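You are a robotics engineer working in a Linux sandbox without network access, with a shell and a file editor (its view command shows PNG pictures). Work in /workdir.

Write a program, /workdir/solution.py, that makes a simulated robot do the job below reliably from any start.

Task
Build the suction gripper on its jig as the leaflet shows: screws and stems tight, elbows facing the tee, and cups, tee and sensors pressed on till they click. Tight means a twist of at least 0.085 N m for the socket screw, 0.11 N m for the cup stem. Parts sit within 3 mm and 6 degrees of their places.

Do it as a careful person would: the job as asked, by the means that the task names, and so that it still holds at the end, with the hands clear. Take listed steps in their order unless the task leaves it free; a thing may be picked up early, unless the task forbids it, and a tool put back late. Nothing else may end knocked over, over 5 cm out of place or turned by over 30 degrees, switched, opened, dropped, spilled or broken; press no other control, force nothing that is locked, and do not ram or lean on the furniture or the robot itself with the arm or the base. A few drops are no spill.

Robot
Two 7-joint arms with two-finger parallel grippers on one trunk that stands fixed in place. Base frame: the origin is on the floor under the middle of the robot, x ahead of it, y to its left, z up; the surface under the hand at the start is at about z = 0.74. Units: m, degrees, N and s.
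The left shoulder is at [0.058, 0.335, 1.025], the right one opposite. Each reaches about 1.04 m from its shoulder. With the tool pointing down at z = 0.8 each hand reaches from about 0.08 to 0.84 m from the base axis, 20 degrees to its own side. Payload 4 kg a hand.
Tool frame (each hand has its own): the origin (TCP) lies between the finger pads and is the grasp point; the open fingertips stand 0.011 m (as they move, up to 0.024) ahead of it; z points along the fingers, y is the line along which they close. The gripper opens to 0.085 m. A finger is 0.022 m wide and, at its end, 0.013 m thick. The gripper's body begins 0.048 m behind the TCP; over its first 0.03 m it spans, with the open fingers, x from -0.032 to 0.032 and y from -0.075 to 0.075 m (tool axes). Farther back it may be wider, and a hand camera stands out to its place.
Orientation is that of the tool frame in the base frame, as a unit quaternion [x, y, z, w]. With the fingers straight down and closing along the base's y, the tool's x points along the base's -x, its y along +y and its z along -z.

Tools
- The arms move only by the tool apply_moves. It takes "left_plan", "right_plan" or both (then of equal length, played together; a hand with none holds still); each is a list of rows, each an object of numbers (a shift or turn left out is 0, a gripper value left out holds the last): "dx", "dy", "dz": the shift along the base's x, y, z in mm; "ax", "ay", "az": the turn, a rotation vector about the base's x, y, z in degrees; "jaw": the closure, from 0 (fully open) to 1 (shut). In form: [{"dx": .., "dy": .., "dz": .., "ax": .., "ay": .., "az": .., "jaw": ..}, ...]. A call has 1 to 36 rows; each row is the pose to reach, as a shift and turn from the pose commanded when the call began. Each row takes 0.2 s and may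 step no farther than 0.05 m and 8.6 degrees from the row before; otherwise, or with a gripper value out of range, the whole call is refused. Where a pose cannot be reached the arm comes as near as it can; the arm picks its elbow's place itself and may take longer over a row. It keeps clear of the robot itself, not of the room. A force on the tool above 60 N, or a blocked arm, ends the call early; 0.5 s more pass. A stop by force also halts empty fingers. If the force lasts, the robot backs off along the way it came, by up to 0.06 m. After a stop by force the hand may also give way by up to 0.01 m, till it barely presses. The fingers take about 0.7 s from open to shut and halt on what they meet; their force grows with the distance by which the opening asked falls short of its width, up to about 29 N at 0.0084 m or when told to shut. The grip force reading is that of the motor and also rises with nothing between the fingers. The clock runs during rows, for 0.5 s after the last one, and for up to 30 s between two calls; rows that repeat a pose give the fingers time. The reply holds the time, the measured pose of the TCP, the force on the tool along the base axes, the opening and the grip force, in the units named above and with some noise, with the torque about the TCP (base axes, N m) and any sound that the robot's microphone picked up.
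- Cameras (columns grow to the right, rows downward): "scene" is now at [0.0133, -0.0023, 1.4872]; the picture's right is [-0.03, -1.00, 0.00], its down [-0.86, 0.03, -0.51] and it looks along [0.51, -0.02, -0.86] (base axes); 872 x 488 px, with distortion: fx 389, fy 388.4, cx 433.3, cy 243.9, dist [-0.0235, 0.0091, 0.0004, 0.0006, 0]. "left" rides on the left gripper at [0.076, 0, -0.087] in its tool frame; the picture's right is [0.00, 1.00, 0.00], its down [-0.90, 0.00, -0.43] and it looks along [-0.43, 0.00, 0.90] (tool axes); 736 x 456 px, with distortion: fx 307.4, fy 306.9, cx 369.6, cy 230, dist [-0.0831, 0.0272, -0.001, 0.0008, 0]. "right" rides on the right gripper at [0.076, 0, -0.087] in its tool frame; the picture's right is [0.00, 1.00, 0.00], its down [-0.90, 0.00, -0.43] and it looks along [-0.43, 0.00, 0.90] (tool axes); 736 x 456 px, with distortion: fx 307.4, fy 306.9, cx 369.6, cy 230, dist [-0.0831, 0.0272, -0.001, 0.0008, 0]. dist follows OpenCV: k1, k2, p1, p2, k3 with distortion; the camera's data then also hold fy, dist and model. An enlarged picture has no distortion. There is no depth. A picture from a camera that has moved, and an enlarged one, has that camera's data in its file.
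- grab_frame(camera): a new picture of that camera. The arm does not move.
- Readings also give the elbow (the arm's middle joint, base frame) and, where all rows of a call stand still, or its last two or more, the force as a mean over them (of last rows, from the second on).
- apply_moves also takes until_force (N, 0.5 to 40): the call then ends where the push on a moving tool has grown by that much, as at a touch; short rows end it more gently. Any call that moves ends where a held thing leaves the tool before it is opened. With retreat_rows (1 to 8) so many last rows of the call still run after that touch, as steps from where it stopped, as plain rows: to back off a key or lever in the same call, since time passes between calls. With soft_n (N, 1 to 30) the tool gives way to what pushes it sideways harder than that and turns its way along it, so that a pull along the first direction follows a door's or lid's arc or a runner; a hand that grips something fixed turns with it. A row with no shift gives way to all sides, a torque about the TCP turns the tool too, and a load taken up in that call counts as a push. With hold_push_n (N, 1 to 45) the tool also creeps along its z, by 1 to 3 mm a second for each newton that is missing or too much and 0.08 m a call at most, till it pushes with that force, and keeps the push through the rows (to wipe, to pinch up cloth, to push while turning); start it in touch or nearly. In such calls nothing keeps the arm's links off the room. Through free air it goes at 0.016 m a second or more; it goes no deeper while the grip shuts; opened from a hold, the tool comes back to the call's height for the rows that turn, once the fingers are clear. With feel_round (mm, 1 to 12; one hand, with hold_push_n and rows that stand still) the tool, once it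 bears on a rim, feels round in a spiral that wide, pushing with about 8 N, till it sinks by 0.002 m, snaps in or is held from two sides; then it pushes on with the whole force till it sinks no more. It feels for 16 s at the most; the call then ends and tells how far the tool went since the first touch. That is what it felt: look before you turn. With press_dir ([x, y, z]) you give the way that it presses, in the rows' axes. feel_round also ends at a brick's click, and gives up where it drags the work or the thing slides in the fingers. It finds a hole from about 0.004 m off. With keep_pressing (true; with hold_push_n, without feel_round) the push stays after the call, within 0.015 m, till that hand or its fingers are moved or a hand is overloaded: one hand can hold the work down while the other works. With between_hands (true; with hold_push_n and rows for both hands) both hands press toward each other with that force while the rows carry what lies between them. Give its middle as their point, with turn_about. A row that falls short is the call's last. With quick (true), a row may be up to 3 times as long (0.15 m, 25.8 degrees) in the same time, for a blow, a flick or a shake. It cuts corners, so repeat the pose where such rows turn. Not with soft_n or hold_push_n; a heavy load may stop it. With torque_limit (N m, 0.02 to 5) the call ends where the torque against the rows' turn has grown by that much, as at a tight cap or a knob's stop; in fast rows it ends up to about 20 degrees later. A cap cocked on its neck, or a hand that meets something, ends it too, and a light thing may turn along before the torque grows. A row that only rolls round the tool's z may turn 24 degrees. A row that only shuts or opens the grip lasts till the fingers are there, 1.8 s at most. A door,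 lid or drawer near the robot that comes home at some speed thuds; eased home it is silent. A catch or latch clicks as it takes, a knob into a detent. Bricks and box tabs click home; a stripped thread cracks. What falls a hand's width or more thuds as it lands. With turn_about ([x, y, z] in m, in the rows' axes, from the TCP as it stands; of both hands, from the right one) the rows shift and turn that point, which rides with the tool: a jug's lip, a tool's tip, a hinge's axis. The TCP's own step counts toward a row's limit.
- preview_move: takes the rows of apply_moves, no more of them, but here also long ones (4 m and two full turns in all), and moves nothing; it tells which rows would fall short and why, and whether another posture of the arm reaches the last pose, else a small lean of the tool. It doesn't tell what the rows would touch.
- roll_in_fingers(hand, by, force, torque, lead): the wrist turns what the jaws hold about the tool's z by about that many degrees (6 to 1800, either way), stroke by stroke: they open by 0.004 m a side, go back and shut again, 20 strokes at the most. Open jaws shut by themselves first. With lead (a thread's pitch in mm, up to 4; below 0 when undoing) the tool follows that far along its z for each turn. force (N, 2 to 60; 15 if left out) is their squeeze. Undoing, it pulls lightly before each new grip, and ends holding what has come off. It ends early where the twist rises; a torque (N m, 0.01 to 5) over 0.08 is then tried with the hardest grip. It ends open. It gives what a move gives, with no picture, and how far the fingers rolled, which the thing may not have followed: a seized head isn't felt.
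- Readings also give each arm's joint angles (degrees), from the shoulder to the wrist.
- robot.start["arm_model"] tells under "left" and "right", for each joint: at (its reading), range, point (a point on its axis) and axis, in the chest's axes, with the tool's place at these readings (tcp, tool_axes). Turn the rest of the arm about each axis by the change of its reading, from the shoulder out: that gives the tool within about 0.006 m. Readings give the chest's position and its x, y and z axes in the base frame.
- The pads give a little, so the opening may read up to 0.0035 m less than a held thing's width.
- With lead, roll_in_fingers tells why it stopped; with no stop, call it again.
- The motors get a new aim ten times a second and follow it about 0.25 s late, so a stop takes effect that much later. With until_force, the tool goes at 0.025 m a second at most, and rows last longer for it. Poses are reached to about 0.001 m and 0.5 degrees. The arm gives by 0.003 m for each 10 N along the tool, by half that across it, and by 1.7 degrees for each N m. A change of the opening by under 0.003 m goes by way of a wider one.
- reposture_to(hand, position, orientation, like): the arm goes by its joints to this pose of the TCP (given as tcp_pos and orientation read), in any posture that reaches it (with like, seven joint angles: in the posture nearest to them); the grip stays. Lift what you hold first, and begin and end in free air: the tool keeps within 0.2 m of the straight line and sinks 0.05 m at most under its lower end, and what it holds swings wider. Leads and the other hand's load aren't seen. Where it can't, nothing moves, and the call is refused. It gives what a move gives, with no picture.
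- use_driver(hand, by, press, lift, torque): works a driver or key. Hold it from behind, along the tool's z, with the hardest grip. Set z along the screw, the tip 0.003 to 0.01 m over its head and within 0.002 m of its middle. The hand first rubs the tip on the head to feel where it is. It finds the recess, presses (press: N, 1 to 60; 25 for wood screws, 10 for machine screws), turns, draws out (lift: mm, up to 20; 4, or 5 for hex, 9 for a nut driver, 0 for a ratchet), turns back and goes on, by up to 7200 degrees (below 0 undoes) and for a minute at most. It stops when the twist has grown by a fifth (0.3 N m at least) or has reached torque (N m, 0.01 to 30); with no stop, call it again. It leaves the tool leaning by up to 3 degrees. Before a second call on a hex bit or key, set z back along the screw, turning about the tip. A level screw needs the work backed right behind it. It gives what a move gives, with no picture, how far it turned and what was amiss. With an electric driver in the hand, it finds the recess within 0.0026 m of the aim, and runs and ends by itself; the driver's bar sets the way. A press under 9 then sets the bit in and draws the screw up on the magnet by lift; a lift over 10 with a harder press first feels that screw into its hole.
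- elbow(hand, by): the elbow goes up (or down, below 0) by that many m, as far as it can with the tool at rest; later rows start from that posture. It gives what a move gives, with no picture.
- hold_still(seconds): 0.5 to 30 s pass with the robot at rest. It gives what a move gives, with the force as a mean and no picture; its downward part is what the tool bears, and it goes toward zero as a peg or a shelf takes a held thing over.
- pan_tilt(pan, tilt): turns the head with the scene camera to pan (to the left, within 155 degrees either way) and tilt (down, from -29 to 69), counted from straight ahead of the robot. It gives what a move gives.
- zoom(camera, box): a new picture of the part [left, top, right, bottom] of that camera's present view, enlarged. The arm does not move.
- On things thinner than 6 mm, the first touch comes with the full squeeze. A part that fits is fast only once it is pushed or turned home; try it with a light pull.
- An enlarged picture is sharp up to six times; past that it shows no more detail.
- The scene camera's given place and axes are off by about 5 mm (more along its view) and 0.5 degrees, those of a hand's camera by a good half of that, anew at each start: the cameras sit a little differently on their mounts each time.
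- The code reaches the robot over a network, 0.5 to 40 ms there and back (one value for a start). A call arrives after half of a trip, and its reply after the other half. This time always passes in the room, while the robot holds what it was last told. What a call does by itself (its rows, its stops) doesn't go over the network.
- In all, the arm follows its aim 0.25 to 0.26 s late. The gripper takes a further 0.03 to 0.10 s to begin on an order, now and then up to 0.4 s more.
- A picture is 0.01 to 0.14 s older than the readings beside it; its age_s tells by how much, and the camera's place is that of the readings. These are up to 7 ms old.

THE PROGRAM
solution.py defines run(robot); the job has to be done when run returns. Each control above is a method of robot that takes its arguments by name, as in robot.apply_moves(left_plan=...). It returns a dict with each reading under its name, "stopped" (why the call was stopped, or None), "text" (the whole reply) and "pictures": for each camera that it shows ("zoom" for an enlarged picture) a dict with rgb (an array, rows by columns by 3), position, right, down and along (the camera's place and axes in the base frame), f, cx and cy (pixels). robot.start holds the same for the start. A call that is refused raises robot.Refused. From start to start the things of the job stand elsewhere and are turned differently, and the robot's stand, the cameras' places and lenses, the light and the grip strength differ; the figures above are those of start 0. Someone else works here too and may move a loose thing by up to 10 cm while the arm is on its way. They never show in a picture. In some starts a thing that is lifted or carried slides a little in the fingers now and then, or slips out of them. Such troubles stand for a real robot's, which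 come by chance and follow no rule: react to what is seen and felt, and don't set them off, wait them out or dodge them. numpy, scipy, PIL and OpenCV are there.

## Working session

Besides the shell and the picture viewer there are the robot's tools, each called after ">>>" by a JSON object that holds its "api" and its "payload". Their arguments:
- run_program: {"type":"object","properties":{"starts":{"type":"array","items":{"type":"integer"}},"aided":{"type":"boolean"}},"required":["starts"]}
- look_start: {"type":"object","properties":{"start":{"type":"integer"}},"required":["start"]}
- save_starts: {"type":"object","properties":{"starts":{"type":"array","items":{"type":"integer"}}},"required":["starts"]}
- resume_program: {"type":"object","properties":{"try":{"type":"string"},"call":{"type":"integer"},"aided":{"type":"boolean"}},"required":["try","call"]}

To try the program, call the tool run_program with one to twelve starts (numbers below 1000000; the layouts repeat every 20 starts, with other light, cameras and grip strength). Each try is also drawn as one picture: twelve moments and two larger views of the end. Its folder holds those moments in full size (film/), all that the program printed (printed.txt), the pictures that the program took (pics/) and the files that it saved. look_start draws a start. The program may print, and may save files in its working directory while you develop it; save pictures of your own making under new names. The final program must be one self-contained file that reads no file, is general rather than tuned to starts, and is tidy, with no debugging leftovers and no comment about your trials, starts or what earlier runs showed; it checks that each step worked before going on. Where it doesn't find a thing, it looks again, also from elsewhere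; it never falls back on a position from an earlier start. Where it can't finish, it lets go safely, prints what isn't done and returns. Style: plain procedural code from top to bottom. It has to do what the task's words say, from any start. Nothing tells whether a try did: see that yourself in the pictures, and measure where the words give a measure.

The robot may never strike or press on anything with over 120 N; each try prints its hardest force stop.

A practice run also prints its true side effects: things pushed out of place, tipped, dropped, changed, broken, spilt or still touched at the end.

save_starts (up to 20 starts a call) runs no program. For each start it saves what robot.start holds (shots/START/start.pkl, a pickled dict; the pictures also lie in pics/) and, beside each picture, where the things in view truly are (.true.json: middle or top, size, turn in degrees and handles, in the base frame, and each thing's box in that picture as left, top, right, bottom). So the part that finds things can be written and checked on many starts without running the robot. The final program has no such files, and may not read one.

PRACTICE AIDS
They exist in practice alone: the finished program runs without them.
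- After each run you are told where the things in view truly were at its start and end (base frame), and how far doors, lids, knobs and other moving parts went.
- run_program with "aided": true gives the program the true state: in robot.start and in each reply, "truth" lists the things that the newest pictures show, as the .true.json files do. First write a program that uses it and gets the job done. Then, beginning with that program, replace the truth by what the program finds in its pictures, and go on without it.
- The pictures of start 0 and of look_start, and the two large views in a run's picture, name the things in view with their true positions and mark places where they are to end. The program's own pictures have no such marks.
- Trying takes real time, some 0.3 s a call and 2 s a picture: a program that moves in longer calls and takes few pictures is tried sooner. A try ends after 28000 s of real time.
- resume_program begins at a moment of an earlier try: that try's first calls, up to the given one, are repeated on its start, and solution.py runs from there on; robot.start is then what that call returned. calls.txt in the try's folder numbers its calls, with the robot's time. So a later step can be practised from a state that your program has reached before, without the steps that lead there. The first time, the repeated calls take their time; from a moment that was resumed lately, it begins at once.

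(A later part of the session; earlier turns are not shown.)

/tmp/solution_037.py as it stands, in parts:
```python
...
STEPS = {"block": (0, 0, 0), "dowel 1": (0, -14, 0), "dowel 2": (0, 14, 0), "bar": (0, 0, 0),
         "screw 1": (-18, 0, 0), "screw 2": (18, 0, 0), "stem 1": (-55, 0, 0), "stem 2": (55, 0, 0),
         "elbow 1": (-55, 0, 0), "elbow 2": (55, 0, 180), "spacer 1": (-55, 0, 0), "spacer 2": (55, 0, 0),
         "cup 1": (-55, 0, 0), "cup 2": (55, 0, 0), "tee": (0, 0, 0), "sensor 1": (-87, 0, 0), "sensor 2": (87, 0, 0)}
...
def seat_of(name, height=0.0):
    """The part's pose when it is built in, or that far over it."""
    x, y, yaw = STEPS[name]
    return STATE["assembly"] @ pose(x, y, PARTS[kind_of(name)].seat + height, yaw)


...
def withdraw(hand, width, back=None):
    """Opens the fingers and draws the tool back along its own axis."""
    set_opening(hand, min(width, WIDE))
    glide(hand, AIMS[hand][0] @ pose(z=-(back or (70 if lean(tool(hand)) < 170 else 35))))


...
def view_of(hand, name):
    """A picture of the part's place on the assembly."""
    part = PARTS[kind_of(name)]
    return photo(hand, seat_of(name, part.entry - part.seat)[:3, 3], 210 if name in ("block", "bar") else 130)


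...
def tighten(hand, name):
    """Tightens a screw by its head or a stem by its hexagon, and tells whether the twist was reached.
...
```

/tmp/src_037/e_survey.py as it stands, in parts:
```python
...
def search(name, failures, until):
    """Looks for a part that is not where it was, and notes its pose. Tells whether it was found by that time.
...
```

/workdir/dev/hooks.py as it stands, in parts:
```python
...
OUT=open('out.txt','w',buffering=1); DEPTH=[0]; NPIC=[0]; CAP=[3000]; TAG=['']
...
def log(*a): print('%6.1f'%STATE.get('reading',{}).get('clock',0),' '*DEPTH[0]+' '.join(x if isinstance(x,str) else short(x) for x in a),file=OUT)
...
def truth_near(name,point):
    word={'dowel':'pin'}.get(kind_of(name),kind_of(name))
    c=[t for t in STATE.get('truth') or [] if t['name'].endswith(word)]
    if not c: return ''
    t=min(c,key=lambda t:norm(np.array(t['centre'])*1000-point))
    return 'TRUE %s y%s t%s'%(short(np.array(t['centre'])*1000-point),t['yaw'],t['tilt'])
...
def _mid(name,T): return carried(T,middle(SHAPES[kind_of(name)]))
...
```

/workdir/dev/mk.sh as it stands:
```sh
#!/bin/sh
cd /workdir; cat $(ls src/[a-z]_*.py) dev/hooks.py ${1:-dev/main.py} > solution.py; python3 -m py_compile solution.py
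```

View /workdir/v.png

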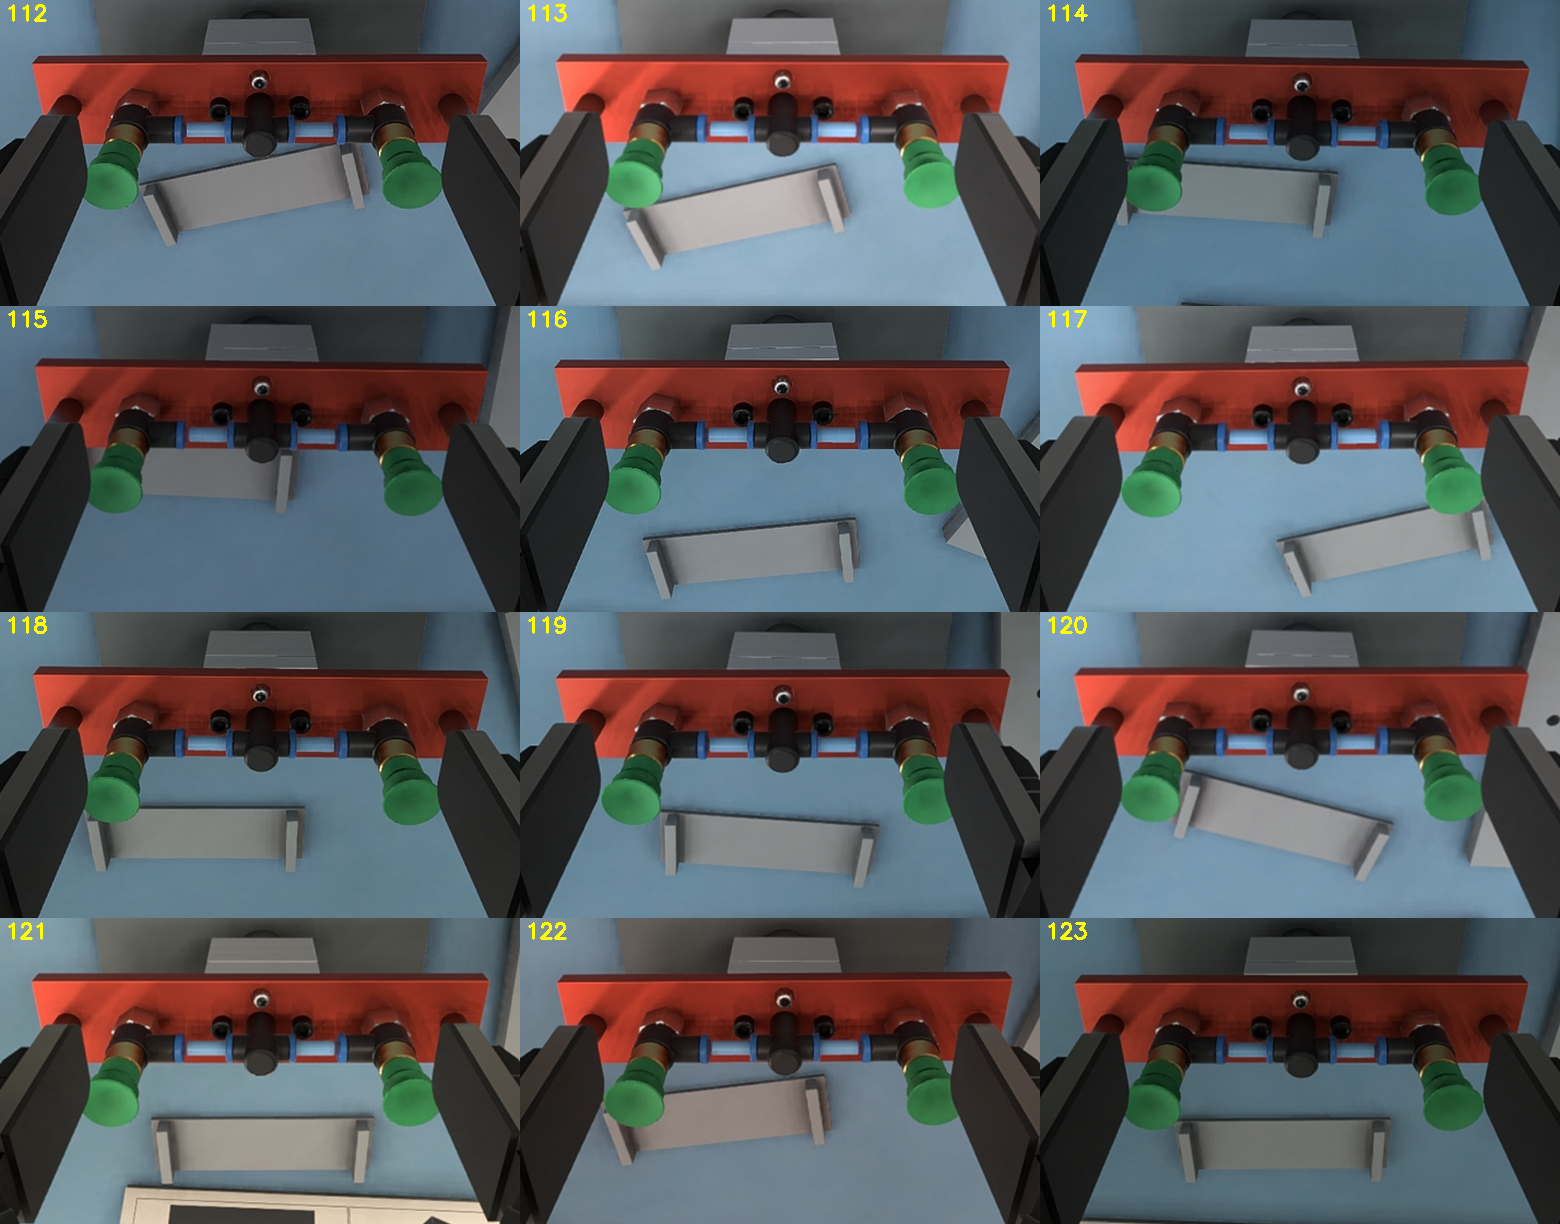

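```bash
cd /workdir; cat > dev/t42.py <<'EOF'
import sys,re,glob
for run in sorted(glob.glob('/workdir/runs/0[23]*_start*')):
    try: L=open(run+'/out.txt').read().splitlines()
    except: continue
    y0=None
    for i,l in enumerate(L):
        try: t=float(l[:6])
        except ValueError: continue
        if '< measure_load' in l:
            m=re.search(r'TRUE .* y(\S+) t',l); y0=float(m.group(1)) if m else None
        if '< push_down' in l: foot=re.search(r'foot \(\S+ \S+ (\S+)',l).group(1)
        if '> run_down' in l: t0=t; stops=[]; tw=[]
        if '> tighten' in l: t1=t
        if 'torque grew' in l and 't1' in dir(): stops.append(int(t-t1)); tw.append([])
        m=re.search(r'twist (\S+) yaw (\S+)',l)
        if m and tw: tw[-1].append((int(float(m.group(1))*100))); yaw=m.group(2)
        m=re.search(r'< ended (screw) (\d).*TRUE \[(.*)\] y(\S+) t',l)
        if m and y0 is not None and tw:
            ang=(y0-float(m.group(4)))%360
            if not 190<ang<225: print(run[-11:],m.group(2),'foot',foot,'rd %.0f'%(t1-t0),'stops',stops,'y0',y0,'end',m.group(4),'ang %d'%ang,'dz',m.group(3),tw[-1][-8:],yaw)
EOF
python3 dev/t42.py
python3 - <<'EOF'
# screw steps in the unaided runs
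for run in ['034_start103','034_start109','037_start117','037_start121','037_start123','037_start120']:
    L=[l.split() for l in open('/workdir/runs/'+run+'/calls.txt') if l[0].isdigit()]
    t=[float(l[1]) for l in L]; n=[l[3] for l in L]
    s=''
    for i in range(1,len(L)):
        s+= ' Z ' if n[i]=='zoom' else '\n %s %d R'%(L[i][0],t[i]) if n[i]=='reposture_to' and n[i-1]!='reposture_to' else 'R' if n[i]=='reposture_to' else ' %.1f'%(t[i]-t[i-1])
    print(run); print('\n'.join([l.replace(' 0.7','.').replace(' 0.8','.') for l in s.split('\n') if len(l)>170][:2]))
EOF
```

```text
022_start13 1 foot 823.2 rd 54 stops [37] y0 -90.0 end -58.0 ang 328 dz 0.1, 0.5, 1.0 [11, 11, 15, 11, 12, 11, 12, 14] 69.54
023_start16 2 foot 823.0 rd 64 stops [7, 35, 41, 58, 73] y0 -110.0 end 79.0 ang 171 dz 0.8, -0.6, 0.0 [9, 12, 17] -256.35
023_start18 2 foot 822.6 rd 53 stops [6] y0 -75.0 end -51.0 ang 336 dz 0.2, -0.2, 1.0 [-4, 5, 8, 18] 72.43
025_start35 2 foot 822.1 rd 60 stops [15] y0 -103.0 end -174.0 ang 71 dz -0.9, 0.1, 0.0 [10, 11, 14, 12, 16] -100.23
026_start44 1 foot 822.4 rd 67 stops [6] y0 -75.0 end 53.0 ang 232 dz -0.9, -0.4, 0.0 [3, 11, 14, 15] 78.23
026_start49 1 foot 822.2 rd 65 stops [20] y0 -91.0 end -163.0 ang 72 dz -1.8, 0.6, 0.0 [3, 8, 11, 15, 14] 89.84
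030_start53 2 foot 823.0 rd 67 stops [5] y0 -90.0 end 37.0 ang 233 dz -0.1, 0.6, 0.0 [-1, 1, -3, 0, 0, 6, 14, 15] 62.68
030_start56 1 foot 822.0 rd 55 stops [37, 76] y0 -180.0 end 45.0 ang 135 dz -0.7, -0.9, 0.0 [14, 10, 16] 90.00
031_start71 2 foot 822.1 rd 61 stops [14] y0 -91.0 end -167.0 ang 76 dz 0.5, 0.1, 0.0 [11, 11, 19] -92.11
034_start103
 124 250 R 1.3 0.9 Z  1.1 2.1 1.1 1.7 4.2 Z  1.5 3.4 8.0 1.2 1.1 1.1 1.2 0.9 0.9 0.9 5.4 5.1 5.4 5.0 5.5 5.0 5.6 5.0 5.4 5.0 5.5 5.0. 0.9 2.4 1.3 1.1 1.1 1.2 2.0.. 0.9 1.0 1.3
034_start109
 92 188 R 1.4 0.9 Z  1.2 2.0 1.1 1.6 4.6 Z  1.4 1.6 1.1 1.0 Z  1.4 3.0 8.1 1.1 1.1 1.2 1.1 0.9 0.9 0.9 5.6 5.1 5.5 5.2 5.5 5.1 5.5 5.1 5.5 1.0 0.9 1.6 1.2 2.1 1.2 0.9 2.5 1.1 1.9 1.2 2.3 0.9 1.7 1.2 1.9 0.9 2.1 1.1 2.6 0.9 1.9 1.1 2.4 0.9 1.7 0.9 1.9 1.0 2.1 1.1 2.6 0.9 1.9 1.1 2.3 1.0 1.7 1.1 2.1... 0.9 0.9 1.6
 172 348 R 1.3 0.9 Z  1.2 1.9 1.2 1.6 4.7 Z  1.5 3.3 8.1 1.1 1.2 1.1 1.1 1.0 1.4 0.9 5.2 5.1 5.5 5.1 5.3 5.0 5.7 5.1 5.4 5.1 5.4 4.5 1.3 0.9 2.1 1.2 1.2 1.1 0.9 1.1.. 0.9 0.9 2.1
037_start117
 113 208 RR 1.3 0.9 Z  1.2 2.0 1.1 1.5 4.3 Z  1.2 3.3 8.0 1.2 1.1 1.1 0.9 0.9 0.9 4.9 4.8 4.8 5.0 5.0 4.8 5.1 4.8 5.2 0.9 1.0 1.0 1.2 1.3 1.1 0.9 2.5 1.0 1.9 0.9 2.3 0.9 1.8 0.9 1.9 0.9 2.1 0.9 2.5 1.0 1.9 0.9 1.1............... 1.0 1.7 0.9 2.1 1.0 2.1 0.9 2.5 0.9 2.0 0.9 2.3 0.9 1.7 0.9 0.9............ 0.9 0.9 1.5
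 212 375 R 1.3 0.9 Z  1.2 1.9 0.9 1.6 4.5 Z  1.4 3.2 8.1 1.1 1.1 1.2 1.1 0.9 0.9 0.9 5.2 4.9 4.9 4.8 5.2 4.8 5.2 4.8 5.2 4.8 5.4 1.7 0.9 1.1 1.2 1.3 1.1 1.1 2.6 0.9 1.9 0.9 2.3 0.9 1.8 1.1 1.9 0.9 2.1 1.1 1.5............... 0.9 1.9 1.0 2.3 0.9 1.7 0.9 1.8..... 1.1 2.1 1.0...... 1.4.......... 1.7 0.9 1.9
037_start121
 97 183 R 1.3 0.9 Z  1.1 1.9 1.0 1.5 4.3 Z  1.2 3.2 8.0 1.1 1.1 1.2 1.1 1.1 0.9 0.9 0.9 5.8 5.2 5.7 5.2 5.5 5.3 5.6 5.3 5.7 5.3 5.6 0.9 1.0 1.5 1.2 2.0 1.1 0.9 3.3 1.6 2.0 0.9 2.3 0.9 1.7 0.9 1.9 0.9 2.2 0.9 2.5 0.9 1.9 1.3 1.5.. 1.5....... 1.4. 0.9 1.7 0.9 0.9... 1.0 0.9 1.5
 383 857 R 3.7 Z  1.4 2.7 8.1 1.1 1.1 1.1 1.0 0.9 0.9 5.6 5.1 5.6 5.0 5.6 5.1. 0.9 2.4 0.9 1.9 1.5 1.0 1.1.............. 0.9 0.9 1.6
037_start123
 197 398 R 1.3 1.0 Z  1.1 2.0 0.9 1.6 4.3 Z  1.4 3.2 8.1 1.2 1.1 1.1 1.2 1.1 0.9 1.0 0.9 5.3 5.1 6.3 5.8 5.5 5.1 5.3 5.1 5.5 5.1 5.8 1.0 0.9 1.3 1.3 3.5 1.1 0.9 2.3......... 0.9 1.0 1.2
 249 518 R 1.3 1.0 Z  1.0 2.0 1.1 1.6 4.5 Z  1.2 2.9 8.1 1.1 1.2 1.1 0.9 1.0 0.9 5.1 5.0 5.6 4.9 5.3 5.0 5.4 5.2 5.1 4.9 5.5 1.4 0.9 1.4 1.3 3.5 1.2 0.9 2.1........ 1.0 1.9 1.0 2.3 0.9 1.7 1.0 1.9 0.9 2.1 1.0 2.8. 1.0 1.9 1.1 1.1.. 0.9 1.0 1.9
037_start120
 97 183 R 1.4 0.9 Z  1.2 1.9 1.2 1.6 4.1 Z  1.3 3.2 8.1 1.2 1.1 1.2 0.9 1.0 0.9 5.7 4.9 5.2 4.8 5.5 4.9 5.3 4.9 5.3 4.9 6.1 1.4 0.9 1.2 1.3 3.5 1.2 0.9 2.6 0.9 2.0 1.1 2.4 0.9 1.8 0.9 2.0 0.9 2.2 0.9 3.1. 0.9 2.0 1.0 0.9.. 0.9 1.0 1.4
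 157 320 R 1.3 1.0 Z  1.2 2.0 1.1 1.6 4.3 Z  1.5 3.1 8.1 1.2 1.1 1.2 0.9 1.0 0.9 5.2 4.8 5.2 4.7 5.2 4.8 5.2 4.7 5.4 4.8 5.8 1.4 1.0 1.0 1.3 3.3 1.2 1.1 2.6 0.9 2.0 1.1 3.2 0.9 1.8 1.3 2.0 0.9 2.2 0.9 2.6 0.9 2.0 0.9 1.8...... 1.4 1.0 1.7
```

```bash
cd /workdir; sed -e 's/if not 190<ang<225: print.*/print(int(ang),m.group(3).split(", ")[2])/' dev/t42.py > /tmp/t42b.py; python3 /tmp/t42b.py | awk '{k=($1>190&&$1<225)?"normal":$1; c[k" dz "$2]++} END{for(x in c) print x, c[x]}' | sort; grep -n "ended screw 1" runs/022_start13/out.txt; grep -n "ended screw 2" runs/023_start18/out.txt runs/031_start71/out.txt runs/025_start35/out.txt
```

```text
135 dz 0.0 1
171 dz 0.0 1
232 dz 0.0 1
233 dz 0.0 1
328 dz 1.0 1
336 dz 1.0 1
71 dz 0.0 1
72 dz 0.0 1
76 dz 0.0 1
normal dz 0.0 105
normal dz 1.0 1
151: 294.1  < ended screw 1 TRUE [0.1, 0.5, 1.0] y-58.0 t0
runs/023_start18/out.txt:182: 410.9  < ended screw 2 TRUE [0.2, -0.2, 1.0] y-51.0 t0
runs/031_start71/out.txt:170: 406.8  < ended screw 2 TRUE [0.5, 0.1, 0.0] y-167.0 t0
runs/025_start35/out.txt:175: 433.8  < ended screw 2 TRUE [-0.9, 0.1, 0.0] y-174.0 t0
```

```bash
cd /workdir; sed -n 112,151p runs/022_start13/out.txt | cut -c1-190; echo; sed -n 160,182p runs/023_start18/out.txt | cut -c1-190; echo; sed -n 146,170p runs/031_start71/out.txt | cut -c1-190; echo;  sed -n 152,175p runs/025_start35/out.txt | cut -c1-190
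```

```text
 156.1       fit sight_assembly [pic23] share 0.98
 156.1    < sight_assembly pic23 bar . = True 
 156.1      fit match seen_on_assembly 0.73
 156.1      fit seen_on_assembly [pic23] share 0.99
 156.1   < seen_on_assembly pic23 bar = (360.0 -100.5 821.3 y90.3 l0.1) seat (360.4 -99.8 822.0 y90.3 l0.0) TRUE [-0.4, -0.2, 0.0] y-90.0 t0 
 156.1  < inspect left bar 3 = (360.0 -100.5 821.3 y90.3 l0.1) 
 156.1 < build_in = True 
 156.1 > build_in #92 screw 1
 156.1  < choose_grip screw 1 = [build in left (343.6 184.4 783.9 y32.4 l180.0) 9.60 14] 
 165.8      fit matched pic24 (343.7 184.6 745.0 y-12.7 l0.0) 1.64
 165.8   < look left screw 1 = True (343.7 184.6 745.0 y-12.7 l0.0) TRUE [0.3, 0.4, 0.0] y-103.0 t0 
 169.7  < pick screw 1 [build in left (343.6 184.4 783.9 y32.4 l180.0) 9.60 14] = True 
 171.0  > insert #101
 175.5   < carry (360.0 -118.6 878.2 y45.3 l180.0) = True 
 175.5      fit measure_load [pic25] share 0.68
 175.5   < measure_load pic25 False = None (0.3 -0.0 39.2 y45.0 l179.9) prior (0.1 -0.0 39.2 y45.0 l180.0) TRUE [0.0, 0.6, 0.2] y-90.0 t0 
 175.5      fit sight_assembly [pic25] share 0.95
 175.5   < sight_assembly pic25 screw 1 . = True 
 179.7    ! #105 left (357.6 -118.7 862.4 y45.4 l179.7) F [-0.8, -0.1, 0.6] op 8.80 stopped in row 13 (left hand): force; the commanded pose now lies on the row's line, as far along as the t
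 179.7   < push_down 19 5 = None foot (357.9 -118.6 823.2 y0.4 l0.2) 
 187.8    ! #106 left (359.3 -119.4 861.3 y110.2 l179.7) F [0.9, -1.0, 4.9] op 8.40  {'hold_push_n': 4.0}
 194.2    < is_fast left = True 
 194.2   < start_thread left = True 
 194.2  < insert = True 
 194.2  > run_down #112 left screw 1
 247.9  < run_down = None 
 247.9  > tighten #126 left screw 1
 285.1   ! #151 left (360.5 -125.8 854.3 y-85.8 l180.0) F [2.4, 0.3, 0.5] op 9.60 stopped in row 3 (left hand): the torque grew by the amount asked one 
 285.8   twist -0.01 yaw -267.89 op 9.60
 286.5   twist 0.12 yaw 89.51 op 9.60
 287.2   twist 0.11 yaw 86.92 op 9.60
 287.9   twist 0.11 yaw 84.32 op 9.60
 288.7   twist 0.15 yaw 81.81 op 9.60
 289.4   twist 0.11 yaw 79.70 op 9.60
 290.1   twist 0.12 yaw 76.93 op 9.60
 290.8   twist 0.11 yaw 74.89 op 9.60
 291.5   twist 0.12 yaw 71.86 op 9.60
 292.2   twist 0.14 yaw 69.54 op 9.60
 292.2  < tighten = True 
 294.1  < ended screw 1 TRUE [0.1, 0.5, 1.0] y-58.0 t0

 325.2  > insert #172
 329.2   < carry (359.7 118.0 877.9 y60.9 l180.0) = True 
 329.2      fit measure_load [pic28] share 0.68
 329.2   < measure_load pic28 = None (-0.4 -0.3 38.9 y44.8 l179.5) prior (0.4 0.0 38.9 y45.0 l180.0) TRUE [-1.2, -0.3, -0.3] y-75.0 t1 
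 329.2      fit sight_assembly [pic28] share 0.92
 329.2   < sight_assembly pic28 screw 2 . = True 
 333.6    ! #176 left (360.3 118.2 861.5 y58.4 l179.6) F [-0.4, 0.6, 0.5] op 8.50 stopped in row 13 (left hand): force; the commanded pose now lies on the row's line, as far along as the too
 333.6   < push_down 19 5 = None foot (360.1 118.0 822.6 y13.6 l0.2) 
 341.6    ! #177 left (360.2 119.0 858.3 y122.9 l179.8) F [-3.6, 0.1, 2.9] op 8.50  {'hold_push_n': 4.0}
 346.0    < is_fast left = True 
 346.0   < start_thread left = True 
 346.0  < insert = True 
 346.0  > run_down #181 left screw 2
 395.2   ! #193 left (364.0 118.0 862.7 y136.3 l179.3) F [-1.0, 0.4, 0.2] op 3.90 stopped in row 13 (left hand): the held thing left the tool one 
 399.1  < run_down = None 
 399.1  > tighten #196 left screw 2
 406.0   ! #201 left (361.3 126.1 854.0 y-98.0 l179.7) F [-1.2, -0.6, 0.1] op 9.70 stopped in row 8 (left hand): the torque grew by the amount asked one 
 406.8   twist -0.04 yaw 79.61 op 9.70
 407.5   twist 0.05 yaw 77.09 op 9.70
 408.2   twist 0.08 yaw 74.89 op 9.70
 409.1   twist 0.18 yaw 72.43 op 9.70
 409.1  < tighten = True 
 410.9  < ended screw 2 TRUE [0.2, -0.2, 1.0] y-51.0 t0

 299.4   < look left screw 2 = True (325.8 264.8 745.0 y3.0 l0.0) TRUE [0.2, 1.2, 0.0] y-87.0 t0 
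 303.6   ! #149 left (324.7 265.3 785.7 y48.1 l179.7) F [-0.7, 0.3, 3.4] op 8.60 stopped in row 1 (left hand): the force on the tool passed its limit at 60 N (the readings are from after the
 303.6  < pick screw 2 [build in left (325.2 265.4 783.9 y47.6 l180.0) 9.60 14] = True 
 303.6  < way_out left = [[0, 0, 4] [0, 0, 14]] 
 305.2  > insert #150
 309.6   < carry (408.9 17.8 879.7 y62.0 l180.0) = True 
 309.6      fit measure_load [pic30] share 0.76
 309.6   < measure_load pic30 = None (0.4 -0.1 40.7 y45.0 l179.7) prior (0.5 -0.0 40.7 y45.0 l180.0) TRUE [-0.1, -0.0, 0.2] y-91.0 t2 
 309.6      fit sight_assembly [pic30] share 0.85
 309.6   < sight_assembly pic30 screw 2 . = True 
 314.3    ! #154 left (408.7 18.6 862.8 y59.2 l179.5) F [0.2, 0.0, -0.2] op 8.60 stopped in row 13 (left hand): force; the commanded pose now lies on the row's line, as far along as the tool
 314.3   < push_down 19 5 = None foot (409.1 19.0 822.1 y14.3 l0.3) 
 322.4    ! #155 left (410.0 19.4 860.3 y123.8 l179.7) F [-0.4, 1.2, 4.4] op 8.30  {'hold_push_n': 4.0}
 326.6    < is_fast left = True 
 326.6   < start_thread left = True 
 326.6  < insert = True 
 326.6  > run_down #159 left screw 2
 387.9  < run_down = None 
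 387.9  > tighten #175 left screw 2
 402.8   ! #184 left (408.9 25.2 855.2 y95.2 l179.7) F [-0.4, 0.6, 0.2] op 9.40 stopped in row 4 (left hand): the torque grew by the amount asked one 
 403.5   twist 0.11 yaw -87.24 op 9.40
 404.3   twist 0.11 yaw -89.68 op 9.40
 405.0   twist 0.19 yaw -92.11 op 9.40
 405.0  < tighten = True 
 406.8  < ended screw 2 TRUE [0.5, 0.1, 0.0] y-167.0 t0

 328.9  < way_out left = [[0, 0, 4] [0, 0, 14]] 
 330.5  > insert #165
 335.0   < carry (410.1 66.9 878.5 y60.5 l180.0) = True 
 335.0      fit measure_load [pic30] share 0.73
 335.0   < measure_load pic30 = None (0.8 -0.2 39.6 y45.0 l179.6) prior (0.1 0.0 39.5 y45.0 l180.0) TRUE [-0.2, -0.1, -0.1] y-103.0 t0 
 335.0      fit sight_assembly [pic30] share 0.90
 335.0   < sight_assembly pic30 screw 2 . = True 
 339.2    ! #169 left (409.7 68.9 861.7 y57.6 l179.5) F [-1.0, -0.3, 0.6] op 8.60 stopped in row 12 (left hand): force; the commanded pose now lies on the row's line, as far along as the too
 339.2   < push_down 19 5 = None foot (410.3 69.7 822.1 y12.6 l0.3) 
 347.3    ! #170 left (410.7 67.7 861.3 y122.3 l179.4) F [-4.7, 1.9, 3.1] op 8.40  {'hold_push_n': 4.0}
 352.8    < is_fast left = True 
 352.8   < start_thread left = True 
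 352.8  < insert = True 
 352.8  > run_down #175 left screw 2
 413.1  < run_down = None 
 413.1  > tighten #191 left screw 2
 428.2   ! #200 left (410.1 74.1 854.5 y91.8 l179.9) F [-0.4, 0.0, 0.7] op 9.50 stopped in row 4 (left hand): the torque grew by the amount asked one 
 428.9   twist 0.10 yaw -90.32 op 9.50
 429.7   twist 0.11 yaw -92.84 op 9.50
 430.4   twist 0.14 yaw -95.27 op 9.50
 431.1   twist 0.12 yaw -97.87 op 9.50
 431.9   twist 0.16 yaw -100.23 op 9.50
 431.9  < tighten = True 
 433.8  < ended screw 2 TRUE [-0.9, 0.1, 0.0] y-174.0 t0
```

```bash
cd /workdir; for r in 031_start73 031_start74 031_start72; do n=$(grep -n "ended screw 2" runs/$r/out.txt | cut -d: -f1); sed -n $((n-22)),${n}p runs/$r/out.txt | cut -c1-190 | grep -v -E "fit |sight"; echo; done
```

```text
 322.3  < way_out left = [[0, 0, 4] [0, 0, 14]] 
 323.9  > insert #147
 328.7   < carry (359.8 -82.9 877.7 y44.4 l180.0) = True 
 328.7   < measure_load pic30 = None (0.0 -0.1 38.7 y44.9 l179.8) prior (0.3 0.0 38.7 y45.0 l180.0) TRUE [-0.6, 0.9, 0.9] y-92.0 t1 
 333.4    ! #151 left (359.2 -82.4 860.0 y43.3 l179.7) F [-0.4, -0.5, 0.6] op 8.80 stopped in row 14 (left hand): force; the commanded pose now lies on the row's line, as far along as the to
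 333.4   < push_down 19 5 = None foot (359.3 -82.4 821.3 y-1.6 l0.1) 
 341.5    ! #152 left (361.6 -82.6 859.8 y108.3 l179.9) F [-0.1, 0.7, 5.2] op 8.80  {'hold_push_n': 4.0}
 347.0    < is_fast left = True 
 347.0   < start_thread left = True 
 347.0  < insert = True 
 347.0  > run_down #157 left screw 2
 415.3  < run_down = None 
 415.3  > tighten #174 left screw 2
 421.8   ! #179 left (359.4 -76.4 854.6 y-81.1 l179.8) F [-1.4, -0.6, 0.4] op 8.90 stopped in row 5 (left hand): the torque grew by the amount asked one 
 422.5   twist 0.01 yaw -263.11 op 8.40
 423.2   twist 0.10 yaw -265.54 op 8.90
 424.0   twist 0.10 yaw -268.06 op 8.90
 424.7   twist 0.16 yaw 89.35 op 8.90
 424.7  < tighten = True 
 426.6  < ended screw 2 TRUE [0.5, 0.1, 0.0] y63.0 t0

 379.2  < hand_over = True 
 379.2  > insert #179
 386.9   < carry (459.4 17.7 877.9 y179.2 l180.0) = True 
 386.9   < measure_load pic34 = None (1.2 0.0 39.0 y89.3 l179.9) prior (0.0 -0.0 38.9 y89.3 l180.0) TRUE [0.1, 0.1, -1.5] y-29.0 t1 
 391.3    ! #184 right (462.2 18.9 861.9 y176.6 l179.7) F [-0.5, 0.3, 0.0] op 8.80 stopped in row 12 (right hand): force; the commanded pose now lies on the row's line, as far along as the t
 391.3   < push_down 19 5 = None foot (461.2 19.2 822.9 y87.2 l0.4) 
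 399.4    ! #185 right (462.3 19.8 860.7 y-118.6 l179.6) F [-2.9, 0.9, 5.2] op 8.50  {'hold_push_n': 4.0}
 406.1    < is_fast right = True 
 406.1   < start_thread right = True 
 406.1  < insert = True 
 406.1  > run_down #191 right screw 2
 471.0   ! #205 right (465.1 17.4 860.4 y-126.1 l179.2) F [0.1, -0.5, 0.5] op 2.90 stopped in row 13 (right hand): the held thing left the tool one 
 475.0  < run_down = None 
 475.0  > tighten #208 right screw 2
 483.3   ! #213 right (458.5 23.3 855.1 y97.9 l179.5) F [-1.6, 0.4, 0.5] op 8.80 stopped in row 5 (right hand): the torque grew by the amount asked one 
 484.0   twist 0.05 yaw -85.06 op 8.80
 484.8   twist 0.11 yaw -87.24 op 8.80
 485.5   twist 0.24 yaw -89.52 op 8.80
 485.5  < tighten = True 
 487.4  < ended screw 2 TRUE [-0.7, 0.6, 0.0] y125.0 t0

 446.0   twist 0.03 yaw -256.93 op 8.50
 446.7   twist 0.05 yaw -259.61 op 8.50
 447.5   twist 0.10 yaw -261.89 op 8.50
 448.2   twist 0.10 yaw -264.32 op 8.50
 448.9   twist 0.14 yaw -266.76 op 8.50
 449.7   twist 0.12 yaw -269.35 op 9.30
 450.4   twist 0.11 yaw 88.06 op 9.30
 451.2   twist 0.08 yaw 85.54 op 9.30
 451.9   twist 0.09 yaw 83.03 op 9.30
 452.6   twist 0.10 yaw 80.34 op 9.30
 453.4   twist 0.07 yaw 77.82 op 9.30
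 455.0   twist 0.07 yaw 75.30 op 9.30
 455.7   twist 0.05 yaw 73.17 op 9.30
 456.5   twist 0.10 yaw 70.46 op 9.90
 457.2   twist 0.05 yaw 67.98 op 9.90
 458.7   twist 0.04 yaw 65.66 op 9.90
 459.4   twist 0.05 yaw 62.77 op 9.90
 464.6   ! #244 left (360.0 125.3 857.2 y-85.2 l179.9) F [-0.5, 0.6, -0.9] op 8.80 stopped in row 5 (left hand): the torque grew by the amount asked one 
 465.4   twist 0.09 yaw -267.41 op 8.80
 466.1   twist 0.13 yaw -269.84 op 8.80
 466.8   twist 0.16 yaw 87.57 op 9.40
 466.8  < tighten = True 
 468.7  < ended screw 2 TRUE [0.3, -0.2, 0.0] y-55.0 t0
```

```bash
cd /workdir; cat > dev/main_p38.py <<'EOF'

for _n in list(STEPS)[6:]: del STEPS[_n]
def line_up(name, allowed): pass
_sh=screw_home
def screw_home(h,n):
    r=_sh(h,n)
    for i in range(3):
        if not r: break
        ok=tighten(h,n); withdraw(h,18,20); view_of(h,n); log('< again',n,ok,truth_near(n,_mid(n,seat_of(n))))
    return r
_rd=run_down
def run_down(h,n):
    _rd(h,n); view_of(h,n); log('< rundown',n,truth_near(n,_mid(n,seat_of(n))))
CAP[0]=900
_run=run
def run(robot):
    try: _run(robot)
    except Exception:
        traceback.print_exc(file=OUT); print("STOPPED BY", repr(sys.exc_info()[1]))
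EOF
dev/mk.sh dev/main_p38.py; cp /tmp/solution_037.py dev/solution_037.py
```

```text
(no output)
```

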